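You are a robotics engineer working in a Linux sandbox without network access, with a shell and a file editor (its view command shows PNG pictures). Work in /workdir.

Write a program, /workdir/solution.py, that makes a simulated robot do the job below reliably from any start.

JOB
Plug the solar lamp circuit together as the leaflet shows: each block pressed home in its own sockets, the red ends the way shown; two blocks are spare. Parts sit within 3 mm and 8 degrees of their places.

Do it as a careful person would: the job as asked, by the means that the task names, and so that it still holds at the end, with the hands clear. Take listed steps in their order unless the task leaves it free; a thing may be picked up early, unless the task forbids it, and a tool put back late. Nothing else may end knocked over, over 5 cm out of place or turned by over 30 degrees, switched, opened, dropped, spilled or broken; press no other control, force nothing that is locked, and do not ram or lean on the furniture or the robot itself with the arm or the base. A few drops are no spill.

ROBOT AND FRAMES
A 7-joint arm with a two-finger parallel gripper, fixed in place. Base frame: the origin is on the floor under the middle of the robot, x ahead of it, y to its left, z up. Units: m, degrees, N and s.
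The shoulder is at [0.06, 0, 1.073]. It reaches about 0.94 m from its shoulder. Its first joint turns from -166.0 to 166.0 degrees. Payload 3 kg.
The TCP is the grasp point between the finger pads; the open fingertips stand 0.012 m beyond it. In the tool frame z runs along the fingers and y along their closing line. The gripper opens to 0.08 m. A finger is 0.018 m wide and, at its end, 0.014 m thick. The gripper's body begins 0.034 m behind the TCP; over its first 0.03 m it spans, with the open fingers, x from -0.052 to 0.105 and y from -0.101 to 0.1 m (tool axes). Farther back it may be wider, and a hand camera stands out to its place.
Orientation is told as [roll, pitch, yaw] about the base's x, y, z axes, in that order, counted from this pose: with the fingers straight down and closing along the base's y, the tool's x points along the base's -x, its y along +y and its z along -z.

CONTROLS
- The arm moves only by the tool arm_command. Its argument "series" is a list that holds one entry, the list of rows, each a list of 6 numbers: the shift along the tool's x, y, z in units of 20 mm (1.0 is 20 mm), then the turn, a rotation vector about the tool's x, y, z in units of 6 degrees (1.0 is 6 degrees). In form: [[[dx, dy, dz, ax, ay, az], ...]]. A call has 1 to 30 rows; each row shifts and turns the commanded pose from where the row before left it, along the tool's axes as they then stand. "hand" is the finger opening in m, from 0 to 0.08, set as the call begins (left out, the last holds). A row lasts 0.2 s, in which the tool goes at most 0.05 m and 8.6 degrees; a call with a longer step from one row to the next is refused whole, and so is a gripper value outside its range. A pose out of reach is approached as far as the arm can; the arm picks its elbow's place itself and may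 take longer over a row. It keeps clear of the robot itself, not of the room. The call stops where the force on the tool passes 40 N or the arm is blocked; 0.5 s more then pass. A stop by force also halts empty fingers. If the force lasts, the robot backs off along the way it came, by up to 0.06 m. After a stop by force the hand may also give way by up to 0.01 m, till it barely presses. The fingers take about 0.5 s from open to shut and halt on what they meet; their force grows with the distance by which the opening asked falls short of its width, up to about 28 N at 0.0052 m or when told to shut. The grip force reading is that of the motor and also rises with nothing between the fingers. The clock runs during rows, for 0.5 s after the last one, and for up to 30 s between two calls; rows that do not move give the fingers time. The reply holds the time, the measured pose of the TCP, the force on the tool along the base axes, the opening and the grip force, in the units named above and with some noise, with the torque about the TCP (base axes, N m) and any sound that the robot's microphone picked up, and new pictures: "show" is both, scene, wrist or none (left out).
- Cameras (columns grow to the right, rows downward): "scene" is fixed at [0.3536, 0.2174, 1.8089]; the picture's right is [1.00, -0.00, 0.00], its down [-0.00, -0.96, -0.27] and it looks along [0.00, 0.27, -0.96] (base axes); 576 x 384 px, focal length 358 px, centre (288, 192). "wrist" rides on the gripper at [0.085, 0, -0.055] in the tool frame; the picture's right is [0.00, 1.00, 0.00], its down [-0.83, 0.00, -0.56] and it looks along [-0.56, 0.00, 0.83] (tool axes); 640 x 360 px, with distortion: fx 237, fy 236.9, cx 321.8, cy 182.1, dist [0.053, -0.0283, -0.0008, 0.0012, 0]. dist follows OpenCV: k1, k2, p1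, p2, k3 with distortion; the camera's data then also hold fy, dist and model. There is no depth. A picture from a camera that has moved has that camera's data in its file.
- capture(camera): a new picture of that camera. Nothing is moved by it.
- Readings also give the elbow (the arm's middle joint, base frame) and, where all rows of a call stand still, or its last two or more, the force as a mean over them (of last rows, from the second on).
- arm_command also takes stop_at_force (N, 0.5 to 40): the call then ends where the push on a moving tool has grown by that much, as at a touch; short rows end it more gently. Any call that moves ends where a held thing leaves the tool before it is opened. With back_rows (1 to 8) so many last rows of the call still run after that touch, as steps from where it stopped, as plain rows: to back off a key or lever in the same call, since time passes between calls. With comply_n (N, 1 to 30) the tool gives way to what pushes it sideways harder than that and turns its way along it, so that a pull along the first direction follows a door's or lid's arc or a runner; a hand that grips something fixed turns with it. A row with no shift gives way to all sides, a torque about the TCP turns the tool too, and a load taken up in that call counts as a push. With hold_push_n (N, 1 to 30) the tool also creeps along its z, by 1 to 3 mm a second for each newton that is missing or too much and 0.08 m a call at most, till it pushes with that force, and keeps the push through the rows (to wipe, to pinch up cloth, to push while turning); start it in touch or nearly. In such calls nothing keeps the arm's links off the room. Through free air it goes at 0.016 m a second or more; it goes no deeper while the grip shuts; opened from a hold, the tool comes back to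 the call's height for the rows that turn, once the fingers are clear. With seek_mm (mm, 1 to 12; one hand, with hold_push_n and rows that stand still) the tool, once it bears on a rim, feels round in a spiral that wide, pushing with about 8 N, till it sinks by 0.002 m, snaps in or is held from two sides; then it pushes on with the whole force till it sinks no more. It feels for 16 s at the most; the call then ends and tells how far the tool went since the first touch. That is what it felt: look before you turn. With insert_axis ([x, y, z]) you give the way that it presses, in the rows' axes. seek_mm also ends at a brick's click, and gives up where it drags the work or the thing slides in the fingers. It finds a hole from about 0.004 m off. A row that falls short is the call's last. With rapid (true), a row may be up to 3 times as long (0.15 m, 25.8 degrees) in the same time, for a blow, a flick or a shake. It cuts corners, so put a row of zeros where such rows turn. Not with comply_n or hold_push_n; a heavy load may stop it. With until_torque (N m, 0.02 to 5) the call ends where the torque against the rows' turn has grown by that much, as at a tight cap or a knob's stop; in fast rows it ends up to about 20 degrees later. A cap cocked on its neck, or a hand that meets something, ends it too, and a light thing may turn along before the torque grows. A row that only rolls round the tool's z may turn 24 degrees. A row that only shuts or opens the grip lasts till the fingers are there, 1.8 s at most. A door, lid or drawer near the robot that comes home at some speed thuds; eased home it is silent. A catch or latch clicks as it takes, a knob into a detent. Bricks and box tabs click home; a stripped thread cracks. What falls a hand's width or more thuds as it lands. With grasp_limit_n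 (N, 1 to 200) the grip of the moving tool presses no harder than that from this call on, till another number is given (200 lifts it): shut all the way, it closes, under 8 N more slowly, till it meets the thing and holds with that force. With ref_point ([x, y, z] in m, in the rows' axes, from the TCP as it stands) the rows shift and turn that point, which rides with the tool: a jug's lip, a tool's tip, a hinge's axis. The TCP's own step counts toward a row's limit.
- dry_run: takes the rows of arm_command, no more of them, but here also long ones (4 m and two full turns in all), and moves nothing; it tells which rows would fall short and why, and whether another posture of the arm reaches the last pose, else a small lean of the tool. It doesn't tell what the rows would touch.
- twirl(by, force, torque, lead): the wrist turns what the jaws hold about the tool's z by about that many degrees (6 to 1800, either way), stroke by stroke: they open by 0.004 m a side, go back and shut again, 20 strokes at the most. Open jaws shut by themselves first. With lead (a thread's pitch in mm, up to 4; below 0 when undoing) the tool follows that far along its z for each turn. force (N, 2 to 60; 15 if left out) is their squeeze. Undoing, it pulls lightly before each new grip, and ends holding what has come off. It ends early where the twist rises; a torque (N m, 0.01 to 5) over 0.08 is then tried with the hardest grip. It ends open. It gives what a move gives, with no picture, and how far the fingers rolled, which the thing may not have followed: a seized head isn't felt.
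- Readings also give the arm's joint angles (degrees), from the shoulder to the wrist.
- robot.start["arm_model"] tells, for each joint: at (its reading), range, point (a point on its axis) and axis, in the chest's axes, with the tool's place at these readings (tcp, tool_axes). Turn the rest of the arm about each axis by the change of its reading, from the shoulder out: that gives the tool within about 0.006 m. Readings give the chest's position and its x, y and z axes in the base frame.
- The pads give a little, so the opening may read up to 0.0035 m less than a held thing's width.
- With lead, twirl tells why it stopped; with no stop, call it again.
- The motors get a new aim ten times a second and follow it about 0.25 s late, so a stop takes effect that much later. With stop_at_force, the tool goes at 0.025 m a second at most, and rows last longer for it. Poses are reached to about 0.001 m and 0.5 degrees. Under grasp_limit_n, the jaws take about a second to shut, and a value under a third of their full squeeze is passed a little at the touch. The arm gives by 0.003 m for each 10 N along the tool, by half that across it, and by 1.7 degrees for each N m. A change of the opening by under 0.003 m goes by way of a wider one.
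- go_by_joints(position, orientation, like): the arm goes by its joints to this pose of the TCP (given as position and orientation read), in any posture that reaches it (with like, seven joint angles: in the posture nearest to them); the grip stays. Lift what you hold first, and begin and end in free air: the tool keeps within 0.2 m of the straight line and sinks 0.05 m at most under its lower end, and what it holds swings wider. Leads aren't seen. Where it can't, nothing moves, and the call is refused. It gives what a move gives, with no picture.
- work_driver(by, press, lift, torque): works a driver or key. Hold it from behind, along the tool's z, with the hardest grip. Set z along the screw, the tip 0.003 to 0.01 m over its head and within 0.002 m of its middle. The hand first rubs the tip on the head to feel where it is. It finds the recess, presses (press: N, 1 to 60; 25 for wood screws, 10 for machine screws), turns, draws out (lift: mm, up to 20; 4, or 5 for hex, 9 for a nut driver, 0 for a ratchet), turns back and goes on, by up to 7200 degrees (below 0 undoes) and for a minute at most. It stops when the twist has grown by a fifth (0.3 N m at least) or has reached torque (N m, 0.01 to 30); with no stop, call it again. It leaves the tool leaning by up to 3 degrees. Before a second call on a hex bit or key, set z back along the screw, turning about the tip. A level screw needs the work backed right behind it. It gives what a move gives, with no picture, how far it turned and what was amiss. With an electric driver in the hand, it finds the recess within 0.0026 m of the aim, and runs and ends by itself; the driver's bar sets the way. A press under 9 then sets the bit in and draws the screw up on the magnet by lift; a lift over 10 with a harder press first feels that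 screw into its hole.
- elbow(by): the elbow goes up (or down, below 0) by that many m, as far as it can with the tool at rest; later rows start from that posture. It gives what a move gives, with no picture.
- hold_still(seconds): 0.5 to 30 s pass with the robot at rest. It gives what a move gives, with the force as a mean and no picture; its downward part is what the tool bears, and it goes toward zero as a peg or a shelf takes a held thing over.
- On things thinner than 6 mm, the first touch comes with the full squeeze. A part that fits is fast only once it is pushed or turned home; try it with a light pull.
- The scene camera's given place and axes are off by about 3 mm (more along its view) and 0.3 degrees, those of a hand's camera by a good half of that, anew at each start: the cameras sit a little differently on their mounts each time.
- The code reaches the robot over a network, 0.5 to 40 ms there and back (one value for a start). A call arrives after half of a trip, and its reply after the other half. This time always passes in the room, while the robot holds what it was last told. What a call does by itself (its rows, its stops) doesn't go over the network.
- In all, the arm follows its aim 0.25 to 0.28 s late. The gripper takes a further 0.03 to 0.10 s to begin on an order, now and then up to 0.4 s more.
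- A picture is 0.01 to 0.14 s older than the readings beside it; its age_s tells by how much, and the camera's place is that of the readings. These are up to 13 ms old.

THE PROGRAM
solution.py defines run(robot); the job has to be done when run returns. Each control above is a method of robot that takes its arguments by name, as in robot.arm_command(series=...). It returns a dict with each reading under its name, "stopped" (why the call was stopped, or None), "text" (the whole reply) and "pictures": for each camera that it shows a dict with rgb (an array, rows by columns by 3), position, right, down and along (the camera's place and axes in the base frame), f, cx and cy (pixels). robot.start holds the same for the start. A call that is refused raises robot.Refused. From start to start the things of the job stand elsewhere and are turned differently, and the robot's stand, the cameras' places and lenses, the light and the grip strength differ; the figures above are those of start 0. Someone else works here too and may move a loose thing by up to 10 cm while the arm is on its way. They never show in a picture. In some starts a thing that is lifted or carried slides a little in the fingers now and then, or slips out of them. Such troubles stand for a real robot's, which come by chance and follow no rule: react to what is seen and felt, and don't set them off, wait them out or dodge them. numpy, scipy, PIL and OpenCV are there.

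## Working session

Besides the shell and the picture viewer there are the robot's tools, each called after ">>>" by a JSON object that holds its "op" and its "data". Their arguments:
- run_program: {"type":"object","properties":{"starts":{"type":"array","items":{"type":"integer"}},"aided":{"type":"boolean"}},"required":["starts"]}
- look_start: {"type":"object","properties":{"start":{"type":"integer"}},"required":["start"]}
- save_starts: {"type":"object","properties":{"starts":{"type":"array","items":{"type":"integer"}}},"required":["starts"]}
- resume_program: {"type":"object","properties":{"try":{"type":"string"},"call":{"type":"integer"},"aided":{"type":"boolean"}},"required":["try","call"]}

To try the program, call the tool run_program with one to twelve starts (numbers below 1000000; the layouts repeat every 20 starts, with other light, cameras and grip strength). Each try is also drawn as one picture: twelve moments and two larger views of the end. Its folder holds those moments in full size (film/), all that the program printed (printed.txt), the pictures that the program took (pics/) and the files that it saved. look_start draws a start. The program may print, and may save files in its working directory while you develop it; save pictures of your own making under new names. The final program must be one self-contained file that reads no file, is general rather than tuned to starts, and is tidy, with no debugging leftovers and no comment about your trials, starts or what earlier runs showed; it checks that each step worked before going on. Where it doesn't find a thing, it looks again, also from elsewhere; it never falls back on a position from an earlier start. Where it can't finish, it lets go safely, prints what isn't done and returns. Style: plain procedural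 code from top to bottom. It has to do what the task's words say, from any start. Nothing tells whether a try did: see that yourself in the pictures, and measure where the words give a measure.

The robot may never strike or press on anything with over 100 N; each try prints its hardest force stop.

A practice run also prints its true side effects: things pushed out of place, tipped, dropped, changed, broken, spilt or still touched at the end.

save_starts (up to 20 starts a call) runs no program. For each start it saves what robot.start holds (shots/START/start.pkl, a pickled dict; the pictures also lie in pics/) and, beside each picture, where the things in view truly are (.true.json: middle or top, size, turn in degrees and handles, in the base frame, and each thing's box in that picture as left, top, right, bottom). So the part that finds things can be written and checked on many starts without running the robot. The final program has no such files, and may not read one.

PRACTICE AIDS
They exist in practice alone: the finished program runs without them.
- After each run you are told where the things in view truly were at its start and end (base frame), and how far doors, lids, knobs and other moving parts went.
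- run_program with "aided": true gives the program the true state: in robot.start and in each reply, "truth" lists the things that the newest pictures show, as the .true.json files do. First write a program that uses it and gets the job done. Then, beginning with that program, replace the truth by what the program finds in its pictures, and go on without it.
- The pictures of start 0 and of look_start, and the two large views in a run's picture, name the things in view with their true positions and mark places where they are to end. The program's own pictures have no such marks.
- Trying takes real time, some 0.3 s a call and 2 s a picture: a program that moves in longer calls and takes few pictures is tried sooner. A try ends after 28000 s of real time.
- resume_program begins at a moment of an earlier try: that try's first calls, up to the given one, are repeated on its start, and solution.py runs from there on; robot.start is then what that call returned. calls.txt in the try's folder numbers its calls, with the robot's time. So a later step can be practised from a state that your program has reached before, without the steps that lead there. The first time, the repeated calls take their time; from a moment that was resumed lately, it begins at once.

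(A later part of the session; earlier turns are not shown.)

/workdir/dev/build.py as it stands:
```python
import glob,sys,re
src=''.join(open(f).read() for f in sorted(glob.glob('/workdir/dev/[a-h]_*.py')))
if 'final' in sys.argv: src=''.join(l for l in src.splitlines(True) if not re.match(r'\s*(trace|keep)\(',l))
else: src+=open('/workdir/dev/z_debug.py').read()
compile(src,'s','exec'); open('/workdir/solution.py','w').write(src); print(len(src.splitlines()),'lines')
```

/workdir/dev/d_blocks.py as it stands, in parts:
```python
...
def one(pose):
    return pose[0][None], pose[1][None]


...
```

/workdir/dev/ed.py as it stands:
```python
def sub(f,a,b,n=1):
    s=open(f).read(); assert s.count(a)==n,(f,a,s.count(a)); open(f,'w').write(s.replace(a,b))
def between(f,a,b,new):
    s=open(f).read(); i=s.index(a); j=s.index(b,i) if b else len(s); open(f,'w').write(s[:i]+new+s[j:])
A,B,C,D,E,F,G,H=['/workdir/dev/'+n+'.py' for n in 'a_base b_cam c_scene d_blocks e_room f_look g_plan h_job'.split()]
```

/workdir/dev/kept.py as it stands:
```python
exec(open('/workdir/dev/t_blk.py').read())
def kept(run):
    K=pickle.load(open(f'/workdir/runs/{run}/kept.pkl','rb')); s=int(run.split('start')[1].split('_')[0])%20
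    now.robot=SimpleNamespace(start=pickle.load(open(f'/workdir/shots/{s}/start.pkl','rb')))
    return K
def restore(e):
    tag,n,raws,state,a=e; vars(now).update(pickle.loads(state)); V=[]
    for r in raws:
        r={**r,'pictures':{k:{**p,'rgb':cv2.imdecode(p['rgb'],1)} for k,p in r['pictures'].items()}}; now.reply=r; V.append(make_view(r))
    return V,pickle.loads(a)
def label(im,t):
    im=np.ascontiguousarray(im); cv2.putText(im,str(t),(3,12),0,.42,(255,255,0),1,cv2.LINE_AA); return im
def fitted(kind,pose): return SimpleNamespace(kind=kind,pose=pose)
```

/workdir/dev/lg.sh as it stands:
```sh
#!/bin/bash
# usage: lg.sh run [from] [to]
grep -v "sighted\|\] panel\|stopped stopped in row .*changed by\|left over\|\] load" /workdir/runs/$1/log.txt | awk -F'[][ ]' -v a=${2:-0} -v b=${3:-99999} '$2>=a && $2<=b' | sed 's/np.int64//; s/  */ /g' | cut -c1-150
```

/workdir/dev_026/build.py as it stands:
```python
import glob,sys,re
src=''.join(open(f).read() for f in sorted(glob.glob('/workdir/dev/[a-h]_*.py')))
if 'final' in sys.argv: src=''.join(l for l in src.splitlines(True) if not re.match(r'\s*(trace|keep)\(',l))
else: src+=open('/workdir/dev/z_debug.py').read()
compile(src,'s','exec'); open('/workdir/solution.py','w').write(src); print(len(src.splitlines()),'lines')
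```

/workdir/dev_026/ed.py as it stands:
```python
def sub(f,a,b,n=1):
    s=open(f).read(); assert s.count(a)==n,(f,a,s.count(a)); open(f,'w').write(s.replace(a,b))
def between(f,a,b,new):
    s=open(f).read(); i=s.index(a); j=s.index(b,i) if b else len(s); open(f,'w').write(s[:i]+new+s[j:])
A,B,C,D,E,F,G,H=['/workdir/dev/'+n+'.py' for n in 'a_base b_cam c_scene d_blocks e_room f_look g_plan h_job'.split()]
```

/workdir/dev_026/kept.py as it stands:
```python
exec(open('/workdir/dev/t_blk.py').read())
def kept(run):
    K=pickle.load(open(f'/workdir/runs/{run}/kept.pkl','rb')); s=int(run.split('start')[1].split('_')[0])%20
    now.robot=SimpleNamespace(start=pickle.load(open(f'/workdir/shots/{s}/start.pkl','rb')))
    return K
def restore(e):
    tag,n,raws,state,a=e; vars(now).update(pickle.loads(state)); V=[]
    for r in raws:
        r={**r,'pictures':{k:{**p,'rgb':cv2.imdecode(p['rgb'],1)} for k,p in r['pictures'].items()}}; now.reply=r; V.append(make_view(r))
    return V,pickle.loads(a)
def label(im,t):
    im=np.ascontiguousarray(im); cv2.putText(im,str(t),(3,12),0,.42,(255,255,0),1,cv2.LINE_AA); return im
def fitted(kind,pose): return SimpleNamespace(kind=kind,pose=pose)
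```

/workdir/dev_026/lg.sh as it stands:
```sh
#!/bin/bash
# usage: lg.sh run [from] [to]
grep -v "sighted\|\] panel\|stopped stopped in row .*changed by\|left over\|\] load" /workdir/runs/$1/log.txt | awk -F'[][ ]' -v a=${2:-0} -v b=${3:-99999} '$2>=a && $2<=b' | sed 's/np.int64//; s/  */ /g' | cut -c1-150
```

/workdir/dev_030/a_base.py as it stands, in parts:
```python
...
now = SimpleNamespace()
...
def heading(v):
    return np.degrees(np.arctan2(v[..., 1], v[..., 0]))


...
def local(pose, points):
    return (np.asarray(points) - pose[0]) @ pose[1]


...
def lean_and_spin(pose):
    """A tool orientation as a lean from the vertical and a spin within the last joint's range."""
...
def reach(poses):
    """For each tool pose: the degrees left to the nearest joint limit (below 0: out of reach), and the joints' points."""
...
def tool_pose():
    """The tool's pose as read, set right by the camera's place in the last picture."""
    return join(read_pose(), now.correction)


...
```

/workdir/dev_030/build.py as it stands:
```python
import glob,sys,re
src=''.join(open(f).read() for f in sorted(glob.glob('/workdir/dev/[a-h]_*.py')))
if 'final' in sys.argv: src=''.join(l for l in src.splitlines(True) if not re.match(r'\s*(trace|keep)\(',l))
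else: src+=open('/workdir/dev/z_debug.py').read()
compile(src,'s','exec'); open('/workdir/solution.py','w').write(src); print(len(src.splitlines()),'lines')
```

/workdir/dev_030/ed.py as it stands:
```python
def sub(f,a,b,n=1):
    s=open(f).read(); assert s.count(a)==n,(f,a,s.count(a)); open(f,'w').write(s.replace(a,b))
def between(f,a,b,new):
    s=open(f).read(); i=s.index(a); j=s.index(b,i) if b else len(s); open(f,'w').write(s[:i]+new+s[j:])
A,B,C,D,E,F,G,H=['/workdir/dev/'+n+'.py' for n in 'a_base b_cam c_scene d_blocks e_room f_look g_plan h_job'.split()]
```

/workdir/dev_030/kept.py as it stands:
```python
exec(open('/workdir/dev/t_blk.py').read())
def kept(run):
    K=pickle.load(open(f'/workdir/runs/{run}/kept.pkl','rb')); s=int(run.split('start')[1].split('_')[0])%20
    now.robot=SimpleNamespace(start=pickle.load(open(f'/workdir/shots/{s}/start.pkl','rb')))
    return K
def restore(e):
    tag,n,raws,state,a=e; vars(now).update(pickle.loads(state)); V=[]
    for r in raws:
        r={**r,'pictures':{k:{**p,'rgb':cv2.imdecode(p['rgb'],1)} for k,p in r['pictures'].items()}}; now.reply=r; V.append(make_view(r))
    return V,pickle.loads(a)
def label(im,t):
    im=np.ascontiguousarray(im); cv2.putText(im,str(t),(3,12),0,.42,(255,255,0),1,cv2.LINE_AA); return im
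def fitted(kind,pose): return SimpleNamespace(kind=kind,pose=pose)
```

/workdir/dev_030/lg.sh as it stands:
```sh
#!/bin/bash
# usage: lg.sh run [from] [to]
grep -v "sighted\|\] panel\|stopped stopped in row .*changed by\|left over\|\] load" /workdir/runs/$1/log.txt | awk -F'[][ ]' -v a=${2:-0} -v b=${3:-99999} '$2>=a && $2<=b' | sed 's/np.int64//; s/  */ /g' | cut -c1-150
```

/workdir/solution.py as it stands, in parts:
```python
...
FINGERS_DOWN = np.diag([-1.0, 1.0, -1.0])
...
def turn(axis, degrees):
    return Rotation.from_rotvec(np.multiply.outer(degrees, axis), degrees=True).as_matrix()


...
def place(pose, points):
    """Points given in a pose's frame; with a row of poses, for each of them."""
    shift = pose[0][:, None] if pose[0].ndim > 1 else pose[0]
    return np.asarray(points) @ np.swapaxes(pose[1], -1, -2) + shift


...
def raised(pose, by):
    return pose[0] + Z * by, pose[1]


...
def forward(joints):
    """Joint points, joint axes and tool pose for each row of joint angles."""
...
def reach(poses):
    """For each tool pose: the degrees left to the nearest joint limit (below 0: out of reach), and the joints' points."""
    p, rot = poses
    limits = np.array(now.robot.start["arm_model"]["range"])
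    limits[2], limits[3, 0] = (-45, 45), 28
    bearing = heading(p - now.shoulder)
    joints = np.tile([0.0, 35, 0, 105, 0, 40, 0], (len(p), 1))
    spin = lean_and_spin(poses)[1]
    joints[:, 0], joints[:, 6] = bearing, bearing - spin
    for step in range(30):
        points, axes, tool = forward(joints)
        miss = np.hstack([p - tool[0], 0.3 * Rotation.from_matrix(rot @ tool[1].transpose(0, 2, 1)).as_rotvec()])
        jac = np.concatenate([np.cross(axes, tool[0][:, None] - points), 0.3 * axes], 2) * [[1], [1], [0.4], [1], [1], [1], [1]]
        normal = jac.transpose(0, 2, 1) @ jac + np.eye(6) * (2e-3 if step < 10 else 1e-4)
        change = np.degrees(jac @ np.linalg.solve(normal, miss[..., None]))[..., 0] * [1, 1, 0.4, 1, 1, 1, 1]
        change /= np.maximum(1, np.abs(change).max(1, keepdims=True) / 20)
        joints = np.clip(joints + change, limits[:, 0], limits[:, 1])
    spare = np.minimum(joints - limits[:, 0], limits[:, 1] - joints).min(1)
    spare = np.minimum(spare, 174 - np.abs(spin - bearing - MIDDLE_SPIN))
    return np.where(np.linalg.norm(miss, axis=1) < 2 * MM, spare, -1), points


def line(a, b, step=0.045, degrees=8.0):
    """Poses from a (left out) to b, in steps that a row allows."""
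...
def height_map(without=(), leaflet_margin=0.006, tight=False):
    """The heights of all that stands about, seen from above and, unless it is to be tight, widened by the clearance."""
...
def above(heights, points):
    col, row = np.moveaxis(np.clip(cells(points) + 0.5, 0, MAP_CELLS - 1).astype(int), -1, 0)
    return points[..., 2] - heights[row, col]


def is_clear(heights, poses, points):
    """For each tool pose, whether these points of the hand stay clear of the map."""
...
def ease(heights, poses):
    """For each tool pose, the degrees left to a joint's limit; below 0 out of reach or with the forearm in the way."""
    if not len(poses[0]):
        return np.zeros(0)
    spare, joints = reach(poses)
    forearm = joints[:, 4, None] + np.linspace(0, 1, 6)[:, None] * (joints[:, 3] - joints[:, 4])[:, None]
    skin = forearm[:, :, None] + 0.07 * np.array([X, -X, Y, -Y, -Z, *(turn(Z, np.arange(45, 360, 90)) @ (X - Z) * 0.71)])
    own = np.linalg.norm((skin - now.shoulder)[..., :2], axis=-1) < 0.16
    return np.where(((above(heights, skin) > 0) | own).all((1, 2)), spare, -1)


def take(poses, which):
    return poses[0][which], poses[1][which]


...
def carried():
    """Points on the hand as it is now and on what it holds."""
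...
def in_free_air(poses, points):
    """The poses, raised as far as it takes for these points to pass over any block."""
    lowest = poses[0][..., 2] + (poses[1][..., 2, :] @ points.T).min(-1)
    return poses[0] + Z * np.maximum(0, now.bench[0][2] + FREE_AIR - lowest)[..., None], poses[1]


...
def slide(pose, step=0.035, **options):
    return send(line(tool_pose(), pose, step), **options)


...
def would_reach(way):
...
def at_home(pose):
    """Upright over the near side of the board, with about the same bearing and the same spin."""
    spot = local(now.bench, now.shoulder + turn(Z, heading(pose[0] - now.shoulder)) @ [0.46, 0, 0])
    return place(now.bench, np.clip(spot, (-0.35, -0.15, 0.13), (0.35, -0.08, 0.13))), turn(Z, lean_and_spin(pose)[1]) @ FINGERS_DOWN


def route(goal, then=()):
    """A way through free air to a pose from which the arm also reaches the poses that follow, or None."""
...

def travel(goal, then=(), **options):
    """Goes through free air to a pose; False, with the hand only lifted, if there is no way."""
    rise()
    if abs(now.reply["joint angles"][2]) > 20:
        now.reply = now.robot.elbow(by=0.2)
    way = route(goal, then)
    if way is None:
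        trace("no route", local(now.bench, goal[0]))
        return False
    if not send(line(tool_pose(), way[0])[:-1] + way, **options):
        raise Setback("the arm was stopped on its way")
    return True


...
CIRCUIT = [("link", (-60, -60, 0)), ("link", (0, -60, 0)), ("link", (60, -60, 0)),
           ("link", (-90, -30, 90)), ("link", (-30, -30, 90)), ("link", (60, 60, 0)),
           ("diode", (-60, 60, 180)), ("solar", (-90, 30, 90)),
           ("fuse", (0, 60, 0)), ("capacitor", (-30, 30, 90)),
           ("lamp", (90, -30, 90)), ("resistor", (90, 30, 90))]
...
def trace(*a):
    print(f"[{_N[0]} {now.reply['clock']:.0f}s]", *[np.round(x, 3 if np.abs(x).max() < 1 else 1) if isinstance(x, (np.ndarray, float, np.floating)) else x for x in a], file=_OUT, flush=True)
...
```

```bash
cd /workdir; dev/lg.sh 032_start128 205 240 | cut -c1-200;  dev/lg.sh 032_start128 280 312 | cut -c1-200
```

```text
[207 432s] short link [-0.2 0.8 0.5] True : the force on the tool changed b
[216 450s] inspected link 5.8 [0.066 0.053 0.007] [-0. 1. -0.] -147.8
[219 459s] grasp True [ 0.8 0.5 0. -20. ] 0.042 [-6. 0. 12.8] 0.852
[219 459s] hover link 10.2 2473 [-0.514 0.019 0. ]
[223 466s] grip link True -20 0.029 0.03 26.9 [ 1. 0. -0.6]
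[225 469s] held link 108 [-0.2 -0.9 0.1] far 49 [ 3.4 -3.5 1.1]
[225 469s] SETBACK there is no place for the link block
[227 472s] held link 164 [ 0. -0. 0.1] far 1 [ 0.2 -0.1 0.2]
[227 472s] SETBACK there is no place for the link block
[229 474s] held link 165 [ 0. -0. 0.] far 1 [ 0.2 -0.1 0.2]
[282 573s] short link [ 0.6 -0.3 1.2] True None
[282 573s] short link [ 0.6 -0.3 1.2] True None
[287 579s] dry would fall short: row 3, 4, 5, 6, 7, 8, 9, 10, 11 (row 3: joint 6, 7 at its end (1 is at the shoulder); short by 0.003 m and 7.0 degree
[288 579s] dry would fall short: row 2, 3, 4, 5, 6, 7, 8, 9, 10, 11, 12, 13, 14 (row 2: joint 6, 7 at its end (1 is at the shoulder); short by 0.004 m
[289 579s] dry would fall short: row 2, 3, 4, 5, 6, 7, 8, 9, 10, 12, 13, 14, 15 (row 2: joint 6, 7 at its end (1 is at the shoulder); short by 0.004 m
[289 579s] no route [-0.231 -0.073 0.087]
[291 580s] dry would fall short: row 3, 4, 5, 6, 7, 8, 9, 10 (row 3: joint 6, 7 at its end (1 is at the shoulder); short by 0.004 m and 7.0 degrees; a
[292 580s] dry would fall short: row 2, 3, 4, 5, 6, 7, 8, 9, 10, 11, 12, 13, 14 (row 2: joint 6, 7 at its end (1 is at the shoulder); short by 0.004 m
[293 580s] dry would fall short: row 2, 3, 4, 5, 6, 7, 8, 9, 10, 17, 18 (row 2: joint 6, 7 at its end (1 is at the shoulder); short by 0.004 m and 3.0
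[293 580s] no route [-0.24 -0.063 0.083]
[295 581s] dry would fall short: row 1, 2, 3, 4, 5, 6, 7, 8, 9, 10, 11, 12, 13 (row 1: joint 6, 7 at its end (1 is at the shoulder); short by 0.004 m 
[296 581s] dry would fall short: row 2, 3, 4, 5, 6, 7, 8, 9, 10, 11, 12, 13, 14, 15 (row 2: joint 6, 7 at its end (1 is at the shoulder); short by 0.0
[297 581s] dry would fall short: row 2, 3, 4, 5, 6, 7, 8, 9, 10, 12, 13, 14, 15, 16 (row 2: joint 6, 7 at its end (1 is at the shoulder); short by 0.0
[297 581s] no route [-0.264 -0.081 0.121]
[299 582s] dry would fall short: row 2, 3, 4, 5, 6, 7, 8, 9, 10, 11 (row 2: joint 6, 7 at its end (1 is at the shoulder); short by 0.003 m and 5.0 deg
[300 582s] dry would fall short: row 2, 3, 4, 5, 6, 7, 8, 9, 10, 11, 12, 13, 14 (row 2: joint 6, 7 at its end (1 is at the shoulder); short by 0.004 m
[301 582s] dry would fall short: row 2, 3, 4, 5, 6, 7, 8, 9, 10, 13 (row 2: joint 6, 7 at its end (1 is at the shoulder); short by 0.004 m and 3.0 deg
[301 582s] no route [-0.227 -0.065 0.096]
[303 584s] dry would fall short: row 2, 3, 4, 5, 6, 7, 8, 9, 10, 11, 12, 13, 14, 15, 16 (row 2: joint 6, 7 at its end (1 is at the shoulder); short by
[304 584s] dry would fall short: row 2, 3, 4, 5, 6, 7, 8, 9, 10, 11, 12, 13, 14, 15, 16, 17, 18, 19 (row 2: joint 6, 7 at its end (1 is at the shoulde
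[305 584s] dry would fall short: row 2, 3, 4, 5, 6, 7, 8, 9, 10, 21, 22, 23, 24 (row 2: joint 6, 7 at its end (1 is at the shoulder); short by 0.004 m
[305 584s] no route [-0.292 -0.045 0.101]
[312 593s] inspected link 4.9 [-0.244 -0.08 0.003] [0. 0. 1.] 89.7
```

```bash
cd /workdir; cat > /tmp/t.py <<'EOF'
exec(open('/workdir/dev/kept.py').read())
for run,lo,hi in (('032_start122',225,540),('032_start128',270,315)):
    K=kept(run)
    print(np.array(now.robot.start['arm_model']['range']).T)
    seen=set()
    for e in K:
        if lo<=e[1]<=hi:
            V,a=restore(e)
            for r in e[2]:
                if r['n'] in seen or r['n']<lo: continue
                seen.add(r['n']); now.reply=r; p=tool_pose(); l,s=lean_and_spin(p)
                print(e[0],r['n'],np.round(r['joint angles']),local(now.bench,p[0]).round(3),'lean',np.degrees(l).round(),'spin',round(float(s-heading(p[0]-now.shoulder))),'model',reach(one(p))[0].round())
EOF
python3 /tmp/t.py | cut -c1-200; grep -v "no route\|sighted\|\] panel\|left over\|\] dry" runs/032_start122/log.txt | awk -F'[][ ]' '$2>=251 && $2<=560' | sed 's/  */ /g' | cut -c1-130
```

```text
[[-164.  -99. -164.    6. -164.  -33. -209.]
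 [ 164.   99.  164.  174.  164.  179.  119.]]
inspect 227 [  62.   29.   23.  112.  -34.   57. -151.] [-0.18  -0.156  0.074] lean [-13. -16.   0.] spin 178 model [41.]
inspect 230 [115.  25. -31. 125. -39.  39.  43.] [-0.158 -0.155  0.087] lean [ -1. -36.   0.] spin -2 model [37.]
hover 233 [  45.   36.   30.  108.   -7.   57. -141.] [-0.152 -0.137  0.059] lean [-12.  16.   0.] spin 142 model [43.]
held 239 [  48.   44.   27.   92.   -9.   65. -142.] [-0.153 -0.07   0.062] lean [-12.  15.   0.] spin 145 model [43.]
held 242 [ 118.   38.  -33.  114. -116.   36.  -18.] [-0.244 -0.089  0.081] lean [ 49. -49.   0.] spin 144 model [17.]
held 244 [ 116.   44.  -30.  112. -117.   38.  -15.] [-0.243 -0.09   0.04 ] lean [ 49. -49.   0.] spin 144 model [11.]
inspect 256 [  50.   43.   22.   95. -146.  -18.   14.] [-0.216 -0.091  0.086] lean [37. 10. -0.] spin 119 model [9.]
inspect 422 [  63.   30.    9.  113. -110.    0.   15.] [-0.226 -0.113  0.088] lean [36. -8.  0.] spin 85 model [17.]
hover 424 [ 61.  42.  22.  96. -21.  46.  28.] [-0.255 -0.078  0.057] lean [ 0. -0.  0.] spin -16 model [45.]
inspect 428 [ 84.  39.   3.  96. -33.  46.  42.] [-0.288 -0.085  0.076] lean [  3. -21.   0.] spin -15 model [40.]
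inspect 430 [ 47.  43.  36.  98. -13.  48. -59.] [-0.25  -0.092  0.074] lean [ 1. 14. -0.] spin 63 model [42.]
inspect 433 [  49.   56.   38.   72.   -3.   76. -151.] [-0.26  -0.067  0.099] lean [-10.  32.   0.] spin 149 model [41.]
inspect 436 [  68.   40.   16.   99.   22.   24. -145.] [-0.317 -0.06   0.087] lean [22. 16. -0.] spin 122 model [38.]
inspect 438 [  98.   62.   -7.   53.  -18.   78. -145.] [-0.373 -0.084  0.081] lean [-10. -25.   0.] spin 157 model [24.]
inspect 440 [122.  42. -34. 109.  -0.   9. -27.] [-0.345 -0.114  0.085] lean [ 27. -18.   0.] spin 39 model [32.]
hover 443 [87. 46. -2. 86.  2. 44.  8.] [-0.334 -0.072  0.058] lean [ 5. -1.  0.] spin -9 model [45.]
held 449 [87. 44. -2. 86.  1. 44.  8.] [-0.332 -0.072  0.075] lean [ 5. -1.  0.] spin -8 model [45.]
held 451 [  31.   21.    5.  125.    6.   35. -105.] [ 0.225 -0.079  0.073] lean [ 4.  4. -0.] spin 99 model [44.]
held 453 [  32.   26.    4.  125.    7.   30. -107.] [ 0.227 -0.079  0.034] lean [ 4.  4. -0.] spin 100 model [43.]
inspect 461 [ 71.  27.  11. 121.  13.   8. -53.] [-0.249 -0.103  0.102] lean [25.  3. -0.] spin 39 model [38.]
inspect 463 [ 75.  63.   7.  50.  -3.  83. -78.] [-0.279 -0.024  0.072] lean [-15.   7.   0.] spin 78 model [21.]
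inspect 465 [  79.   41.   13.   91.  -42.   65. -155.] [-0.263 -0.099  0.084] lean [ -8. -29.   0.] spin 186 model [33.]
hover 467 [ 78.  38.   3.  99.  -3.  43. -51.] [-0.243 -0.081  0.057] lean [-0. -0.  0.] spin 53 model [45.]
held 473 [ 77.  36.   4.  99.  -4.  45. -51.] [-0.243 -0.081  0.078] lean [-0. -0.  0.] spin 53 model [45.]
held 475 [ 52.  40.  -1.  92.  -1.  48. -83.] [0.06  0.06  0.076] lean [-1. -1.  0.] spin 84 model [45.]
held 477 [ 52.  43.   0.  92.  -1.  45. -83.] [0.061 0.059 0.042] lean [-0. -0.  0.] spin 84 model [45.]
snapped 481 [ 53.  46.  -1.  91.   1.  43. -83.] [0.06  0.06  0.017] lean [-0. -0.  0.] spin 83 model [45.]
seated 485 [ 53.  42.  -1.  92.  -0.  46. -83.] [0.06  0.06  0.057] lean [-1. -0.  0.] spin 83 model [45.]
inspect 487 [  14.    3.   51.  150.   90.   15. -167.] [ 0.004 -0.196  0.108] lean [32.  5. -0.] spin 83 model [24.]
inspect 490 [  13.   20.   42.  128.   14.   51. -183.] [ 0.007 -0.151  0.103] lean [ 3. 28. -0.] spin 167 model [15.]
inspect 493 [  57.    9.   18.  144.  -53.   37. -122.] [-0.054 -0.22   0.08 ] lean [ -4. -26.   0.] spin 172 model [29.]
hover 495 [  38.   16.   22.  140.  -14.   26. -178.] [ 0.004 -0.162  0.058] lean [ 0. -0.  0.] spin 188 model [21.]
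held 501 [  36.   25.   22.  122.  -16.   36. -180.] [ 0.003 -0.07   0.075] lean [ 0.  0. -0.] spin 190 model [19.]
inspect 513 [ 44.  53.  16.  69.  19.  74. -54.] [-0.074  0.056  0.101] lean [ 7. 34. -0.] spin 39 model [40.]
inspect 515 [ 83.  34. -18. 105.   2.  28.  33.] [-0.105  0.027  0.104] lean [ 10. -13.   0.] spin -30 model [42.]
inspect 517 [  67.   61.    9.   51.  -22.   92. -117.] [-0.125  0.028  0.083] lean [-26.  -8.   0.] spin 126 model [24.]
hover 519 [ 62.  39.   2.  98.   2.  39. -37.] [-0.082  0.022  0.059] lean [ 5.  1. -0.] spin 35 model [44.]
held 525 [ 61.  38.   3.  98.   2.  40. -38.] [-0.081  0.022  0.067] lean [ 5.  1. -0.] spin 35 model [44.]
inspect 535 [ 59.  18.  15. 134.  14.  20. -39.] [-0.131 -0.155  0.076] lean [11.  6. -0.] spin 24 model [40.]
inspect 537 [ 98.  29. -17. 113. -12.  43.  51.] [-0.187 -0.123  0.074] lean [ -6. -16.   0.] spin -38 model [41.]
inspect 539 [ 67.  39.  11.  92. -12.  70. -84.] [-0.168 -0.09   0.075] lean [-20.  -0.   0.] spin 92 model [44.]
[[-164.  -99. -164.    6. -164.  -33. -209.]
 [ 164.   99.  164.  174.  164.  179.  119.]]
held 274 [-25.  23.  39. 136.  30.  18. -96.] [0.05  0.05  0.066] lean [24. -5.  0.] spin 61 model [36.]
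held 277 [ 110.   62.  -40.  110.  111.  -33. -206.] [-0.242 -0.094  0.077] lean [  0. -65.   0.] spin 130 model [27.]
held 279 [ 109.   69.  -38.  107.  109.  -33. -200.] [-0.243 -0.093  0.033] lean [  1. -65.   0.] spin 130 model [25.]
inspect 308 [ 116.   34.  -63.  138.   97.   32. -193.] [-0.177 -0.115  0.071] lean [23. -9.  0.] spin 120 model [17.]
inspect 312 [  89.   34.  -41.  113.   31.   48. -191.] [-0.264 -0.079  0.083] lean [-2.  3.  0.] spin 171 model [37.]
hover 315 [ 93.  37. -44. 118.  40.  42. -66.] [-0.245 -0.08   0.057] lean [ 0.  0. -0.] spin 40 model [45.]
[251 522s] load 0.93 [0.47, 0.34, 0.64]
[275 532s] inspected link 6.5 [-0.248 -0.083 -0.001] [0.027 0.062 0.998] 134.7
[335 532s] SETBACK the camera can't get near the resistor block
[357 545s] SETBACK the camera can't get near the link block
[379 549s] SETBACK the camera can't get near the link block
[401 553s] SETBACK the camera can't get near the link block
[422 561s] rolled link 2.9 6.8
[422 561s] inspected link 6.8 [-0.255 -0.078 -0.007] [ 0.117 -0.017 0.993] 135.7
[424 570s] grasp False [-0.908 0.418 0. 0. ] 0.043 [ 0. -0. 15.] 1.0
[424 570s] hover link 4.3 1889 [11.4 0.6 0. ]
[424 570s] SETBACK the link block isn't where it was
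[433 583s] inspected link 9.1 [-0.244 -0.08 0.004] [0.002 0.018 1. ] -44.6
[440 600s] inspected resistor 6.4 [-0.333 -0.072 0.005] [-0.013 -0. 1. ] -102.9
[443 608s] grasp True [-1. 0.2 0. -5. ] 0.03 [0.4 0. 5. ] -2.2
[443 608s] hover resistor 6.4 2137 [-0.247 -0.103 0. ]
[447 615s] grip resistor True -5 0.017 0.018 42.2 [ 0.049 -0.088 -0.11 ]
[449 618s] held resistor 94 [-0.4 -0.5 2. ] far 16 [-0.5 -0.2 3.5]
[449 618s] deliver resistor False [ 0.227 -0.08 0.009] [0. 0. 1.] 5.4
[451 622s] held resistor 79 [-0.4 -0.5 2.2] far 16 [-0.6 -0.5 3.5]
[453 627s] sockets 3 3
[453 627s] held resistor 83 [-0.4 -0.5 2. ] far 15 [-0.3 -0.6 2.6]
[456 633s] short resistor [ 0.2 -0.2 0.6] True None
[456 633s] short resistor [ 0.2 -0.2 0.6] True None
[457 634s] load 0.19 [-0.11, 0.07, 0.1]
[465 650s] inspected link 5.1 [-0.244 -0.081 0.003] [-0. 0. 1.] -46.5
[467 658s] grasp True [-0.726 -0.688 -0. 0. ] 0.026 [0. 0. 7.5] -2.3
[467 658s] hover link 9.6 1589 [-0.386 0.914 0. ]
[471 665s] grip link True 0 0.013 0.014 41.8 [ 0.43 -0.108 0.54 ]
[473 668s] held link 44 [-0.4 -0.9 0. ] far 41 [ 0.8 -2.2 -1.5]
[473 668s] deliver link True [0.062 0.059 0.011] [0. 0. 1.] 0.86
[475 672s] held link 91 [-0. 0. 0.6] far 2 [-0.3 0.2 1.1]
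[477 676s] held link 86 [-0. 0. 0.2] far 0 [-0.3 0.2 0.5]
[480 682s] stopped stopped in row 12: the force on the tool changed by as much as was asked; the commanded pose now lies on the ro
[480 682s] short link [0.2 0.1 0.3] True : the force on the tool changed b
[480 682s] short link [0.2 0.1 0.3] True : the force on the tool changed b
[481 683s] snapped None
[482 685s] load -0.07 [0.65, -0.48, -0.05]
[485 690s] seated link 10.0 1773 0
[493 702s] inspected diode 6.5 [ 0.003 -0.162 0.003] [0. 0. 1.] -110.8
[495 707s] grasp True [ 0.935 -0.355 0. 0. ] 0.03 [0. 0. 5.] -2.4
[495 707s] hover diode 6.5 1992 [-0.223 0.248 0. ]
[499 714s] grip diode True 0 0.017 0.018 41.6 [0.511 0.207 0.518]
[499 714s] slant 0.091
[501 718s] held diode 87 [-0.1 0.1 0.9] far 3 [-0.7 0.5 1.3]
[501 718s] deliver diode True [-0.059 0.06 0.011] [0. 0. 1.] 0.588
[504 723s] stopped stopped in row 18: the held thing left the tool; the commanded pose is now the measured one [-0.6, -0.9, -0.3]
[504 723s] SETBACK the arm was stopped on its way
[517 752s] inspected diode 5.9 [-0.081 0.022 0.015] [-1. -0. 0.] 76.2
[519 758s] grasp True [-1. -0.2 -0. -5. ] 0.03 [0.7 0. 7.5] -2.3
[519 758s] hover diode 5.6 2404 [-0.48 -0.877 0. ]
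[523 765s] grip diode True -5 0.018 0.018 41.9 [ 0.702 -0.205 -0.284]
[525 768s] held diode 95 [ 0. -0.1 0.2] far 1 [ 0.3 -0.3 0.8]
[525 768s] deliver diode False [-0.13 -0.14 -0.007] [-1. 0. 0.] 5.1
[530 779s] stopped stopped in row 15: the force on the tool changed by as much as was asked; the commanded pose now lies on the ro
[530 779s] short diode [0.3 0.4 0.1] True : the force on the tool changed b
[531 780s] load 0.29 [-0.11, 0.05, 0.15]
[539 794s] inspected diode 6.2 [-0.13 -0.141 -0.007] [-1. 0. -0.] 168.8
[541 800s] grasp True [ 1. 0. -0. -25.] 0.03 [ 2.7 0. 15.3] -1.1
[541 800s] hover diode 7.6 2256 [0.206 0.723 0. ]
[545 807s] grip diode True -25 0.017 0.018 42.2 [-0.281 0.463 -0.91 ]
[545 807s] slant 0.068
[547 810s] held diode 83 [ 0. -0.2 1.2] far 7 [ 0.3 -0.4 2.6]
[547 810s] deliver diode False [0.244 0.04 0.009] [0. 0. 1.] 64.3
[551 823s] held diode 96 [ 0.1 0.1 -0.6] far 1 [ 0.1 0.1 -0.9]
[553 828s] held diode 98 [ 0.1 0.1 -0.8] far 2 [ 0.2 -0.2 -2.3]
[556 832s] stopped stopped in row 7: the force on the tool changed by as much as was asked; the commanded pose now lies on the row
[556 832s] short diode [ 0.3 -0.6 8.1] True the force on the tool changed by
[557 835s] stopped stopped in row 3: it sank and bears again, or is held from two sides; the commanded pose is now the measured on
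[557 835s] short diode [ 0.5 -0.3 -4.9] True it sank and bears again, or is h
[558 837s] load 0.31 [-0.05, 0.1, 0.19]
```

```bash
cd /workdir; cat > /tmp/e.py <<'EOF'
exec(open('/workdir/dev/ed.py').read())
sub(A,'''(below 0: out of reach), and the joints' points."""''','''(below 0: out of reach), and the joints' angles."""''')
sub(A,'''spare, -1), points
''','''spare, -1), joints
''')
sub(E,'''    spare, joints = reach(poses)
    forearm''','''    spare, angles = reach(poses)
    joints = forward(angles)[0]
    forearm''')
sub(E,'''def travel(goal, then=(), **options):
    """Goes through free air to a pose; False, with the hand only lifted, if there is no way."""
''','''def unwind():
    """Takes the arm by its joints into its usual posture, well above the bench; False if there is no room for that.
    The wrist can come to lie the other way round, and from there few straight ways lead on."""
    spot, upright = raised(at_home(tool_pose()), 0.08)
    slide((spot, tool_pose()[1]))
    for rot in turn(Z, [0, 60, -60]) @ upright:
        (spare,), (usual,) = reach(one((spot, rot)))
        swept = forward(np.linspace(now.reply["joint angles"], usual, 30))[2]
        trace("unwind", np.array(now.reply["joint angles"]), usual, spare, above(height_map(leaflet_margin=0.05), place(swept, carried())).min())
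        if spare > 10 and is_clear(height_map(leaflet_margin=0.05) + 0.04, swept, carried()).all():
            angles = Rotation.from_matrix(rot @ FINGERS_DOWN).as_euler("xyz", degrees=True)
            try:
                now.reply = now.robot.go_by_joints(position=spot.tolist(), orientation=angles.tolist(), like=usual.tolist())
                return not now.reply["stopped"]
            except now.robot.Refused as refusal:
                print("A move was refused:", refusal)
    return False


def travel(goal, then=(), **options):
    """Goes through free air to a pose; False, with the hand in free air, if there is no way."""
''')
sub(E,'''    way = route(goal, then)
    if way is None:
''','''    way = route(goal, then)
    if way is None and not would_reach(line(tool_pose(), at_home(tool_pose()))) and unwind():
        way = route(goal, then)
    if way is None:
''')
EOF
python3 /tmp/e.py; python3 dev/build.py; cat >> solution.py <<'EOF'

def assemble():
    for joints in ([50,43,22,95,-146,-18,14],[109,58,-38,107,109,-31,-200],[40,35,0,100,150,-25,-150],[20,40,-10,100,-130,-28,60],[75,35,10,105,160,-20,-60]):
        pose=take(forward(np.array([joints],float))[2],0)
        lift=now.bench[0][2]+0.2-pose[0][2]
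        slide(raised(at_home(tool_pose()),0.1))
        high=raised(pose,max(0,lift))
        ang=Rotation.from_matrix(pose[1]@FINGERS_DOWN).as_euler('xyz',degrees=True)
        try: now.reply=now.robot.go_by_joints(position=high[0].tolist(),orientation=ang.tolist(),like=joints)
        except now.robot.Refused as r: print('test refused',r); continue
        slide(in_free_air(pose,carried()))
        print('test at',np.round(now.reply['joint angles']),local(now.bench,tool_pose()[0]).round(3),now.reply['clock'],'home reachable',would_reach(line(tool_pose(),at_home(tool_pose()))))
        goal=raised(at_home((place(now.bench,[0.2,-0.1,0.1]),FINGERS_DOWN)),-0.03)
        ok=travel(goal)
        print('   travel',ok,np.round(now.reply['joint angles']),now.reply['clock'],now.reply['stopped'])
EOF
```

```text
1885 lines
```

>>> {"op": "run_program", "data": {"starts": [122]}}

```text
start 122: the program ran to its end; ended at 125 s after 62 calls; force stops 0; side effects: none; picture: runs/033_start122/film.png
truly, at the start (base frame, m): solar block middle [0.267, 0.818, 0.778], turned -172.0 degrees; diode block middle [0.291, 0.429, 0.78], turned -111.0 degrees; capacitor block middle [0.101, 0.817, 0.773], turned -71.0 degrees; fuse block middle [0.721, 0.326, 0.771], turned -154.0 degrees; resistor block middle [0.117, 0.729, 0.782], turned 76.0 degrees; lamp block middle [0.648, 0.516, 0.759], turned 106.0 degrees; link block middle [0.04, 0.732, 0.768], turned 82.0 degrees; link block middle [0.529, 0.238, 0.777], turned 28.0 degrees; link block middle [0.353, 0.387, 0.777], turned 103.0 degrees; link block middle [0.591, 0.148, 0.757], turned 4.0 degrees; link block middle [0.39, 0.761, 0.757], turned 67.0 degrees; link block middle [0.461, 0.272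, 0.777], turned -27.0 degrees; spare resistor block middle [0.59, 0.245, 0.782], turned -45.0 degrees; socket panel middle [0.403, 0.544, 0.77], turned -45.0 degrees; circuit work board middle [0.385, 0.527, 0.762], turned -45.0 degrees
truly, at the end (base frame, m): solar block middle [0.267, 0.818, 0.778], turned -172.0 degrees; diode block middle [0.291, 0.429, 0.78], turned -111.0 degrees; capacitor block middle [0.101, 0.817, 0.773], turned -71.0 degrees; fuse block middle [0.721, 0.326, 0.771], turned -154.0 degrees; resistor block middle [0.117, 0.729, 0.782], turned 76.0 degrees; lamp block middle [0.648, 0.516, 0.759], turned 106.0 degrees; link block middle [0.04, 0.732, 0.768], turned 82.0 degrees; link block middle [0.529, 0.238, 0.777], turned 28.0 degrees; link block middle [0.353, 0.387, 0.777], turned 103.0 degrees; link block middle [0.591, 0.148, 0.757], turned 4.0 degrees; link block middle [0.39, 0.761, 0.757], turned 67.0 degrees; link block middle [0.461, 0.272, 0.777], turned -27.0 degrees; spare resistor block middle [0.59, 0.245, 0.782], turned -45.0 degrees; socket panel middle [0.403, 0.544, 0.77], turned -45.0 degrees; circuit work board middle [0.385, 0.527, 0.762], turned -45.0 degrees
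test at [  52.   41.   18.   97. -137.  -19.    6.] [-0.219 -0.095  0.088] 80.6 home reachable False
   travel True [ 59.   8. -19. 142.   6.  31.  35.] 94.5 None
test refused it found no way there; nothing moved
test at [-74. -60. 111. 126.  90.  34. -55.] [ 0.276 -0.054  0.082] 103.5 home reachable True
   travel True [-102.  -10.  143.  141.   11.   32.   31.] 108.8 None
test at [-43.  49.  59. 125. -75.  21. -23.] [ 0.367 -0.078  0.074] 114.9 home reachable True
   travel True [ 38.   7.   1. 142.  -1.  31.  40.] 121.0 None
test refused it found no way there; nothing moved
Not done: the link block at (-60, -60) mm on the panel.
Not done: the link block at (0, -60) mm on the panel.
Not done: the link block at (60, -60) mm on the panel.
Not done: the link block at (-90, -30) mm on the panel.
Not done: the link block at (-30, -30) mm on the panel.
Not done: the link block at (60, 60) mm on the panel.
Not done: the diode block at (-60, 60) mm on the panel.
Not done: the solar block at (-90, 30) mm on the panel.
Not done: the fuse block at (0, 60) mm on the panel.
Not done: the capacitor block at (-30, 30) mm on the panel.
Not done: the lamp block at (90, -30) mm on the panel.
Not done: the resistor block at (90, 30) mm on the panel.
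```

```bash
cd /workdir; grep "unwind" runs/033_start122/log.txt | cut -c1-250; sed -n '30,46p' runs/033_start122/calls.txt; dev/lg.sh 032_start152 436 500 | cut -c1-140
```

```text
[38 83s] unwind [  31.    17.6   29.3  116.3 -136.8  -28.1    3.6] [  73.5    4.5    0.   125.5    0.    50.  -125.2] 45.0 0.17
30 74.7 s arm_command
31 78.8 s go_by_joints
32 80.6 s arm_command
33 80.6 s dry_run
34 80.7 s dry_run
35 80.8 s dry_run
36 81.0 s dry_run
37 81.0 s dry_run
38 82.9 s arm_command
39 87.1 s go_by_joints
40 87.2 s dry_run
41 93.8 s arm_command
42 94.5 s arm_command
43 96.3 s arm_command
44 97.5 s arm_command
45 101.7 s go_by_joints
46 103.5 s arm_command
[436 847s] held fuse 94 [-0.1 0. 0.1] far 0 [-0.5 0.2 -0.2]
[439 853s] short fuse [-0.1 0.3 0.4] True : the force on the tool changed b
[439 853s] short fuse [-0.1 0.3 0.4] True : the force on the tool changed b
[440 854s] snapped None
[444 860s] seated fuse 5.5 2186 0
[451 876s] inspected capacitor 7.4 [-0.431 -0.093 -0.022] [ 0. 1. -0.] -117.3
[454 882s] grasp True [-0.458 -0.889 0. 0. ] 0.042 [0. 0. 7.5] -1.8
[454 882s] hover capacitor -3.7 1250 [-77.4 39.6 0. ]
[454 882s] SETBACK the capacitor block isn't where it was
[462 894s] SETBACK the capacitor block isn't where it was
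[471 910s] inspected capacitor 6.8 [-0.509 -0.127 -0.022] [-0. 1. -0.] -117.4
[473 922s] grasp False [ -0.5 -0.9 0. -25. ] 0.039 [4.2 0. 9.1] 0.756
[473 922s] hover capacitor 5.8 2941 [0.115 0.421 0. ]
[479 932s] grip capacitor False -25 0.029 0.03 35.0 [ 0.747 -0.452 -0.299]
[479 932s] slant 0.028
[481 935s] deliver capacitor False [-0.13 -0.14 -0.013] [0. 1. 0.] 25.0
[486 947s] short capacitor [-0.8 -0.7 -0.5] True : the force on the tool changed b
[496 965s] inspected capacitor 6.9 [-0.13 -0.14 -0.013] [0. 1. 0.] -121.9
[498 971s] grasp True [-0.5 -0.8 0. 50. ] 0.042 [-5.1 0. 9.5] 0.094
[498 971s] hover capacitor 4.8 2092 [-0.417 0.159 0. ]
```

```bash
cd /workdir; python3 dev/build.py; cat >> solution.py <<'EOF'

def assemble():
    draw=now.random.uniform; n=0; flips=0; stuck=0; fails=0
    heights=height_map(leaflet_margin=0.02)
    while n<150:
        lean=turn(Z,draw(0,360))@X*draw(25,70)
        rot=Rotation.from_rotvec(lean,degrees=True).as_matrix()@turn(Z,draw(0,360))@FINGERS_DOWN
        pose=in_free_air((place(now.bench,[draw(-0.36,0.36),draw(-0.15,0.08),0.03]),rot),carried())
        if ease(heights,one(pose))[0]<5 or not is_clear(heights,one(pose),carried())[0]: continue
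        n+=1
        try: ok=travel(pose)
        except Setback as s: print('setback',s); continue
        j=np.array(now.reply['joint angles']); fails+=not ok
        if ok and not would_reach(line(tool_pose(),at_home(tool_pose()))):
            stuck+=1
            goal=at_home((place(now.bench,[draw(-0.3,0.3),-0.1,0.1]),FINGERS_DOWN))
            ok=travel(goal); print('stuck',j.round(),'->',ok,np.round(now.reply['joint angles']))
    print('n',n,'no route',fails,'stuck',stuck)
    now.seated=[SimpleNamespace(slot=s) for _,s in CIRCUIT]
EOF
```

```text
1885 lines
```

>>> {"op": "run_program", "data": {"starts": [122,128]}}

```text
start 122: the program ran to its end; ended at 1000 s after 607 calls; force stops 0; side effects: none; picture: runs/034_start122/film.png
truly, at the start (base frame, m): solar block middle [0.267, 0.818, 0.778], turned -172.0 degrees; diode block middle [0.291, 0.429, 0.78], turned -111.0 degrees; capacitor block middle [0.101, 0.817, 0.773], turned -71.0 degrees; fuse block middle [0.721, 0.326, 0.771], turned -154.0 degrees; resistor block middle [0.117, 0.729, 0.782], turned 76.0 degrees; lamp block middle [0.648, 0.516, 0.759], turned 106.0 degrees; link block middle [0.04, 0.732, 0.768], turned 82.0 degrees; link block middle [0.529, 0.238, 0.777], turned 28.0 degrees; link block middle [0.353, 0.387, 0.777], turned 103.0 degrees; link block middle [0.591, 0.148, 0.757], turned 4.0 degrees; link block middle [0.39, 0.761, 0.757], turned 67.0 degrees; link block middle [0.461, 0.272, 0.777], turned -27.0 degrees; spare resistor block middle [0.59, 0.245, 0.782], turned -45.0 degrees; socket panel middle [0.403, 0.544, 0.77], turned -45.0 degrees; circuit work board middle [0.385, 0.527, 0.762], turned -45.0 degrees
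truly, at the end (base frame, m): solar block middle [0.267, 0.818, 0.778], turned -172.0 degrees; diode block middle [0.291, 0.429, 0.78], turned -111.0 degrees; capacitor block middle [0.101, 0.817, 0.773], turned -71.0 degrees; fuse block middle [0.721, 0.326, 0.771], turned -154.0 degrees; resistor block middle [0.117, 0.729, 0.782], turned 76.0 degrees; lamp block middle [0.648, 0.516, 0.759], turned 106.0 degrees; link block middle [0.04, 0.732, 0.768], turned 82.0 degrees; link block middle [0.529, 0.238, 0.777], turned 28.0 degrees; link block middle [0.353, 0.387, 0.777], turned 103.0 degrees; link block middle [0.591, 0.148, 0.757], turned 4.0 degrees; link block middle [0.39, 0.761, 0.757], turned 67.0 degrees; link block middle [0.461, 0.272, 0.777], turned -27.0 degrees; circuit work board middle [0.385, 0.527, 0.762], turned -45.0 degrees; socket panel middle [0.403, 0.544, 0.77], turned -45.0 degrees; spare lamp block middle [0.227, 0.777, 0.785], turned -45.0 degrees
stuck [   9.   62.   39.   81. -143.  -32.   95.] -> True [ 60.   9.   7. 134.  -2.  38.  69.]
stuck [ 55.  49.  46.  91. 121. -24. -42.] -> True [ 58.   4.  -3. 140.   0.  36.  55.]
n 150 no route 1 stuck 2
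All twelve blocks are plugged in.

start 128: the program ran to its end; ended at 995 s after 609 calls; force stops 0; side effects: none; picture: runs/034_start128/film.png
truly, at the start (base frame, m): solar block middle [0.435, 0.637, 0.769], turned -93.0 degrees; diode block middle [0.504, -0.159, 0.78], turned -25.0 degrees; capacitor block middle [0.492, 0.362, 0.782], turned 67.0 degrees; fuse block middle [0.656, 0.041, 0.771], turned -76.0 degrees; resistor block middle [0.5, 0.509, 0.78], turned 25.0 degrees; lamp block middle [0.398, -0.091, 0.783], turned -36.0 degrees; link block middle [0.576, 0.541, 0.777], turned 163.0 degrees; link block middle [0.735, -0.09, 0.757], turned 42.0 degrees; link block middle [0.658, 0.362, 0.768], turned -21.0 degrees; link block middle [0.363, 0.204, 0.777], turned -31.0 degrees; link block middle [0.38, 0.35, 0.777], turned -130.0 degrees; link block middle [0.533, -0.118, 0.777], turned -22.0 degrees
truly, at the end (base frame, m): solar block middle [0.435, 0.637, 0.769], turned -93.0 degrees; diode block middle [0.504, -0.159, 0.78], turned -25.0 degrees; capacitor block middle [0.492, 0.362, 0.782], turned 67.0 degrees; fuse block middle [0.656, 0.041, 0.771], turned -76.0 degrees; resistor block middle [0.5, 0.509, 0.78], turned 25.0 degrees; lamp block middle [0.398, -0.091, 0.783], turned -36.0 degrees; link block middle [0.576, 0.541, 0.777], turned 163.0 degrees; link block middle [0.735, -0.09, 0.757], turned 42.0 degrees; link block middle [0.658, 0.362, 0.768], turned -21.0 degrees; link block middle [0.363, 0.204, 0.777], turned -31.0 degrees; link block middle [0.38, 0.35, 0.777], turned -130.0 degrees; link block middle [0.533, -0.118, 0.777], turned -22.0 degrees; socket panel middle [0.52, 0.2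, 0.77], turned -90.0 degrees; circuit work board middle [0.495, 0.2, 0.762], turned -90.0 degrees; spare resistor block middle [0.44, -0.144, 0.782], turned -90.0 degrees; circuit leaflet middle [0.82, 0.139, 0.883], turned -81.0 degrees
stuck [-63.  37.  37. 147. -86. -30.  40.] -> True [  2. -12.  -1. 160.   0.  32.   1.]
stuck [  39.   43.  -14.   94. -129.  -33.  103.] -> True [ 28.  -3.   1. 150.  -0.  33.  29.]
stuck [ 111.   24. -107.  174.  -16.    6. -182.] -> True [126.  47. -88. 140.  59.  57.  -4.]
n 150 no route 0 stuck 3
All twelve blocks are plugged in.
```

```bash
cd /workdir; python3 dev/build.py; tail -3 solution.py
```

```text
1885 lines
    except Exception: trace('CRASH', traceback.format_exc()); raise
    finally:
        trace('END cpu', round(time.process_time() - _T0), 'left', len(steps_left())); pickle.dump(_KEPT, open('kept.pkl', 'wb'))
```

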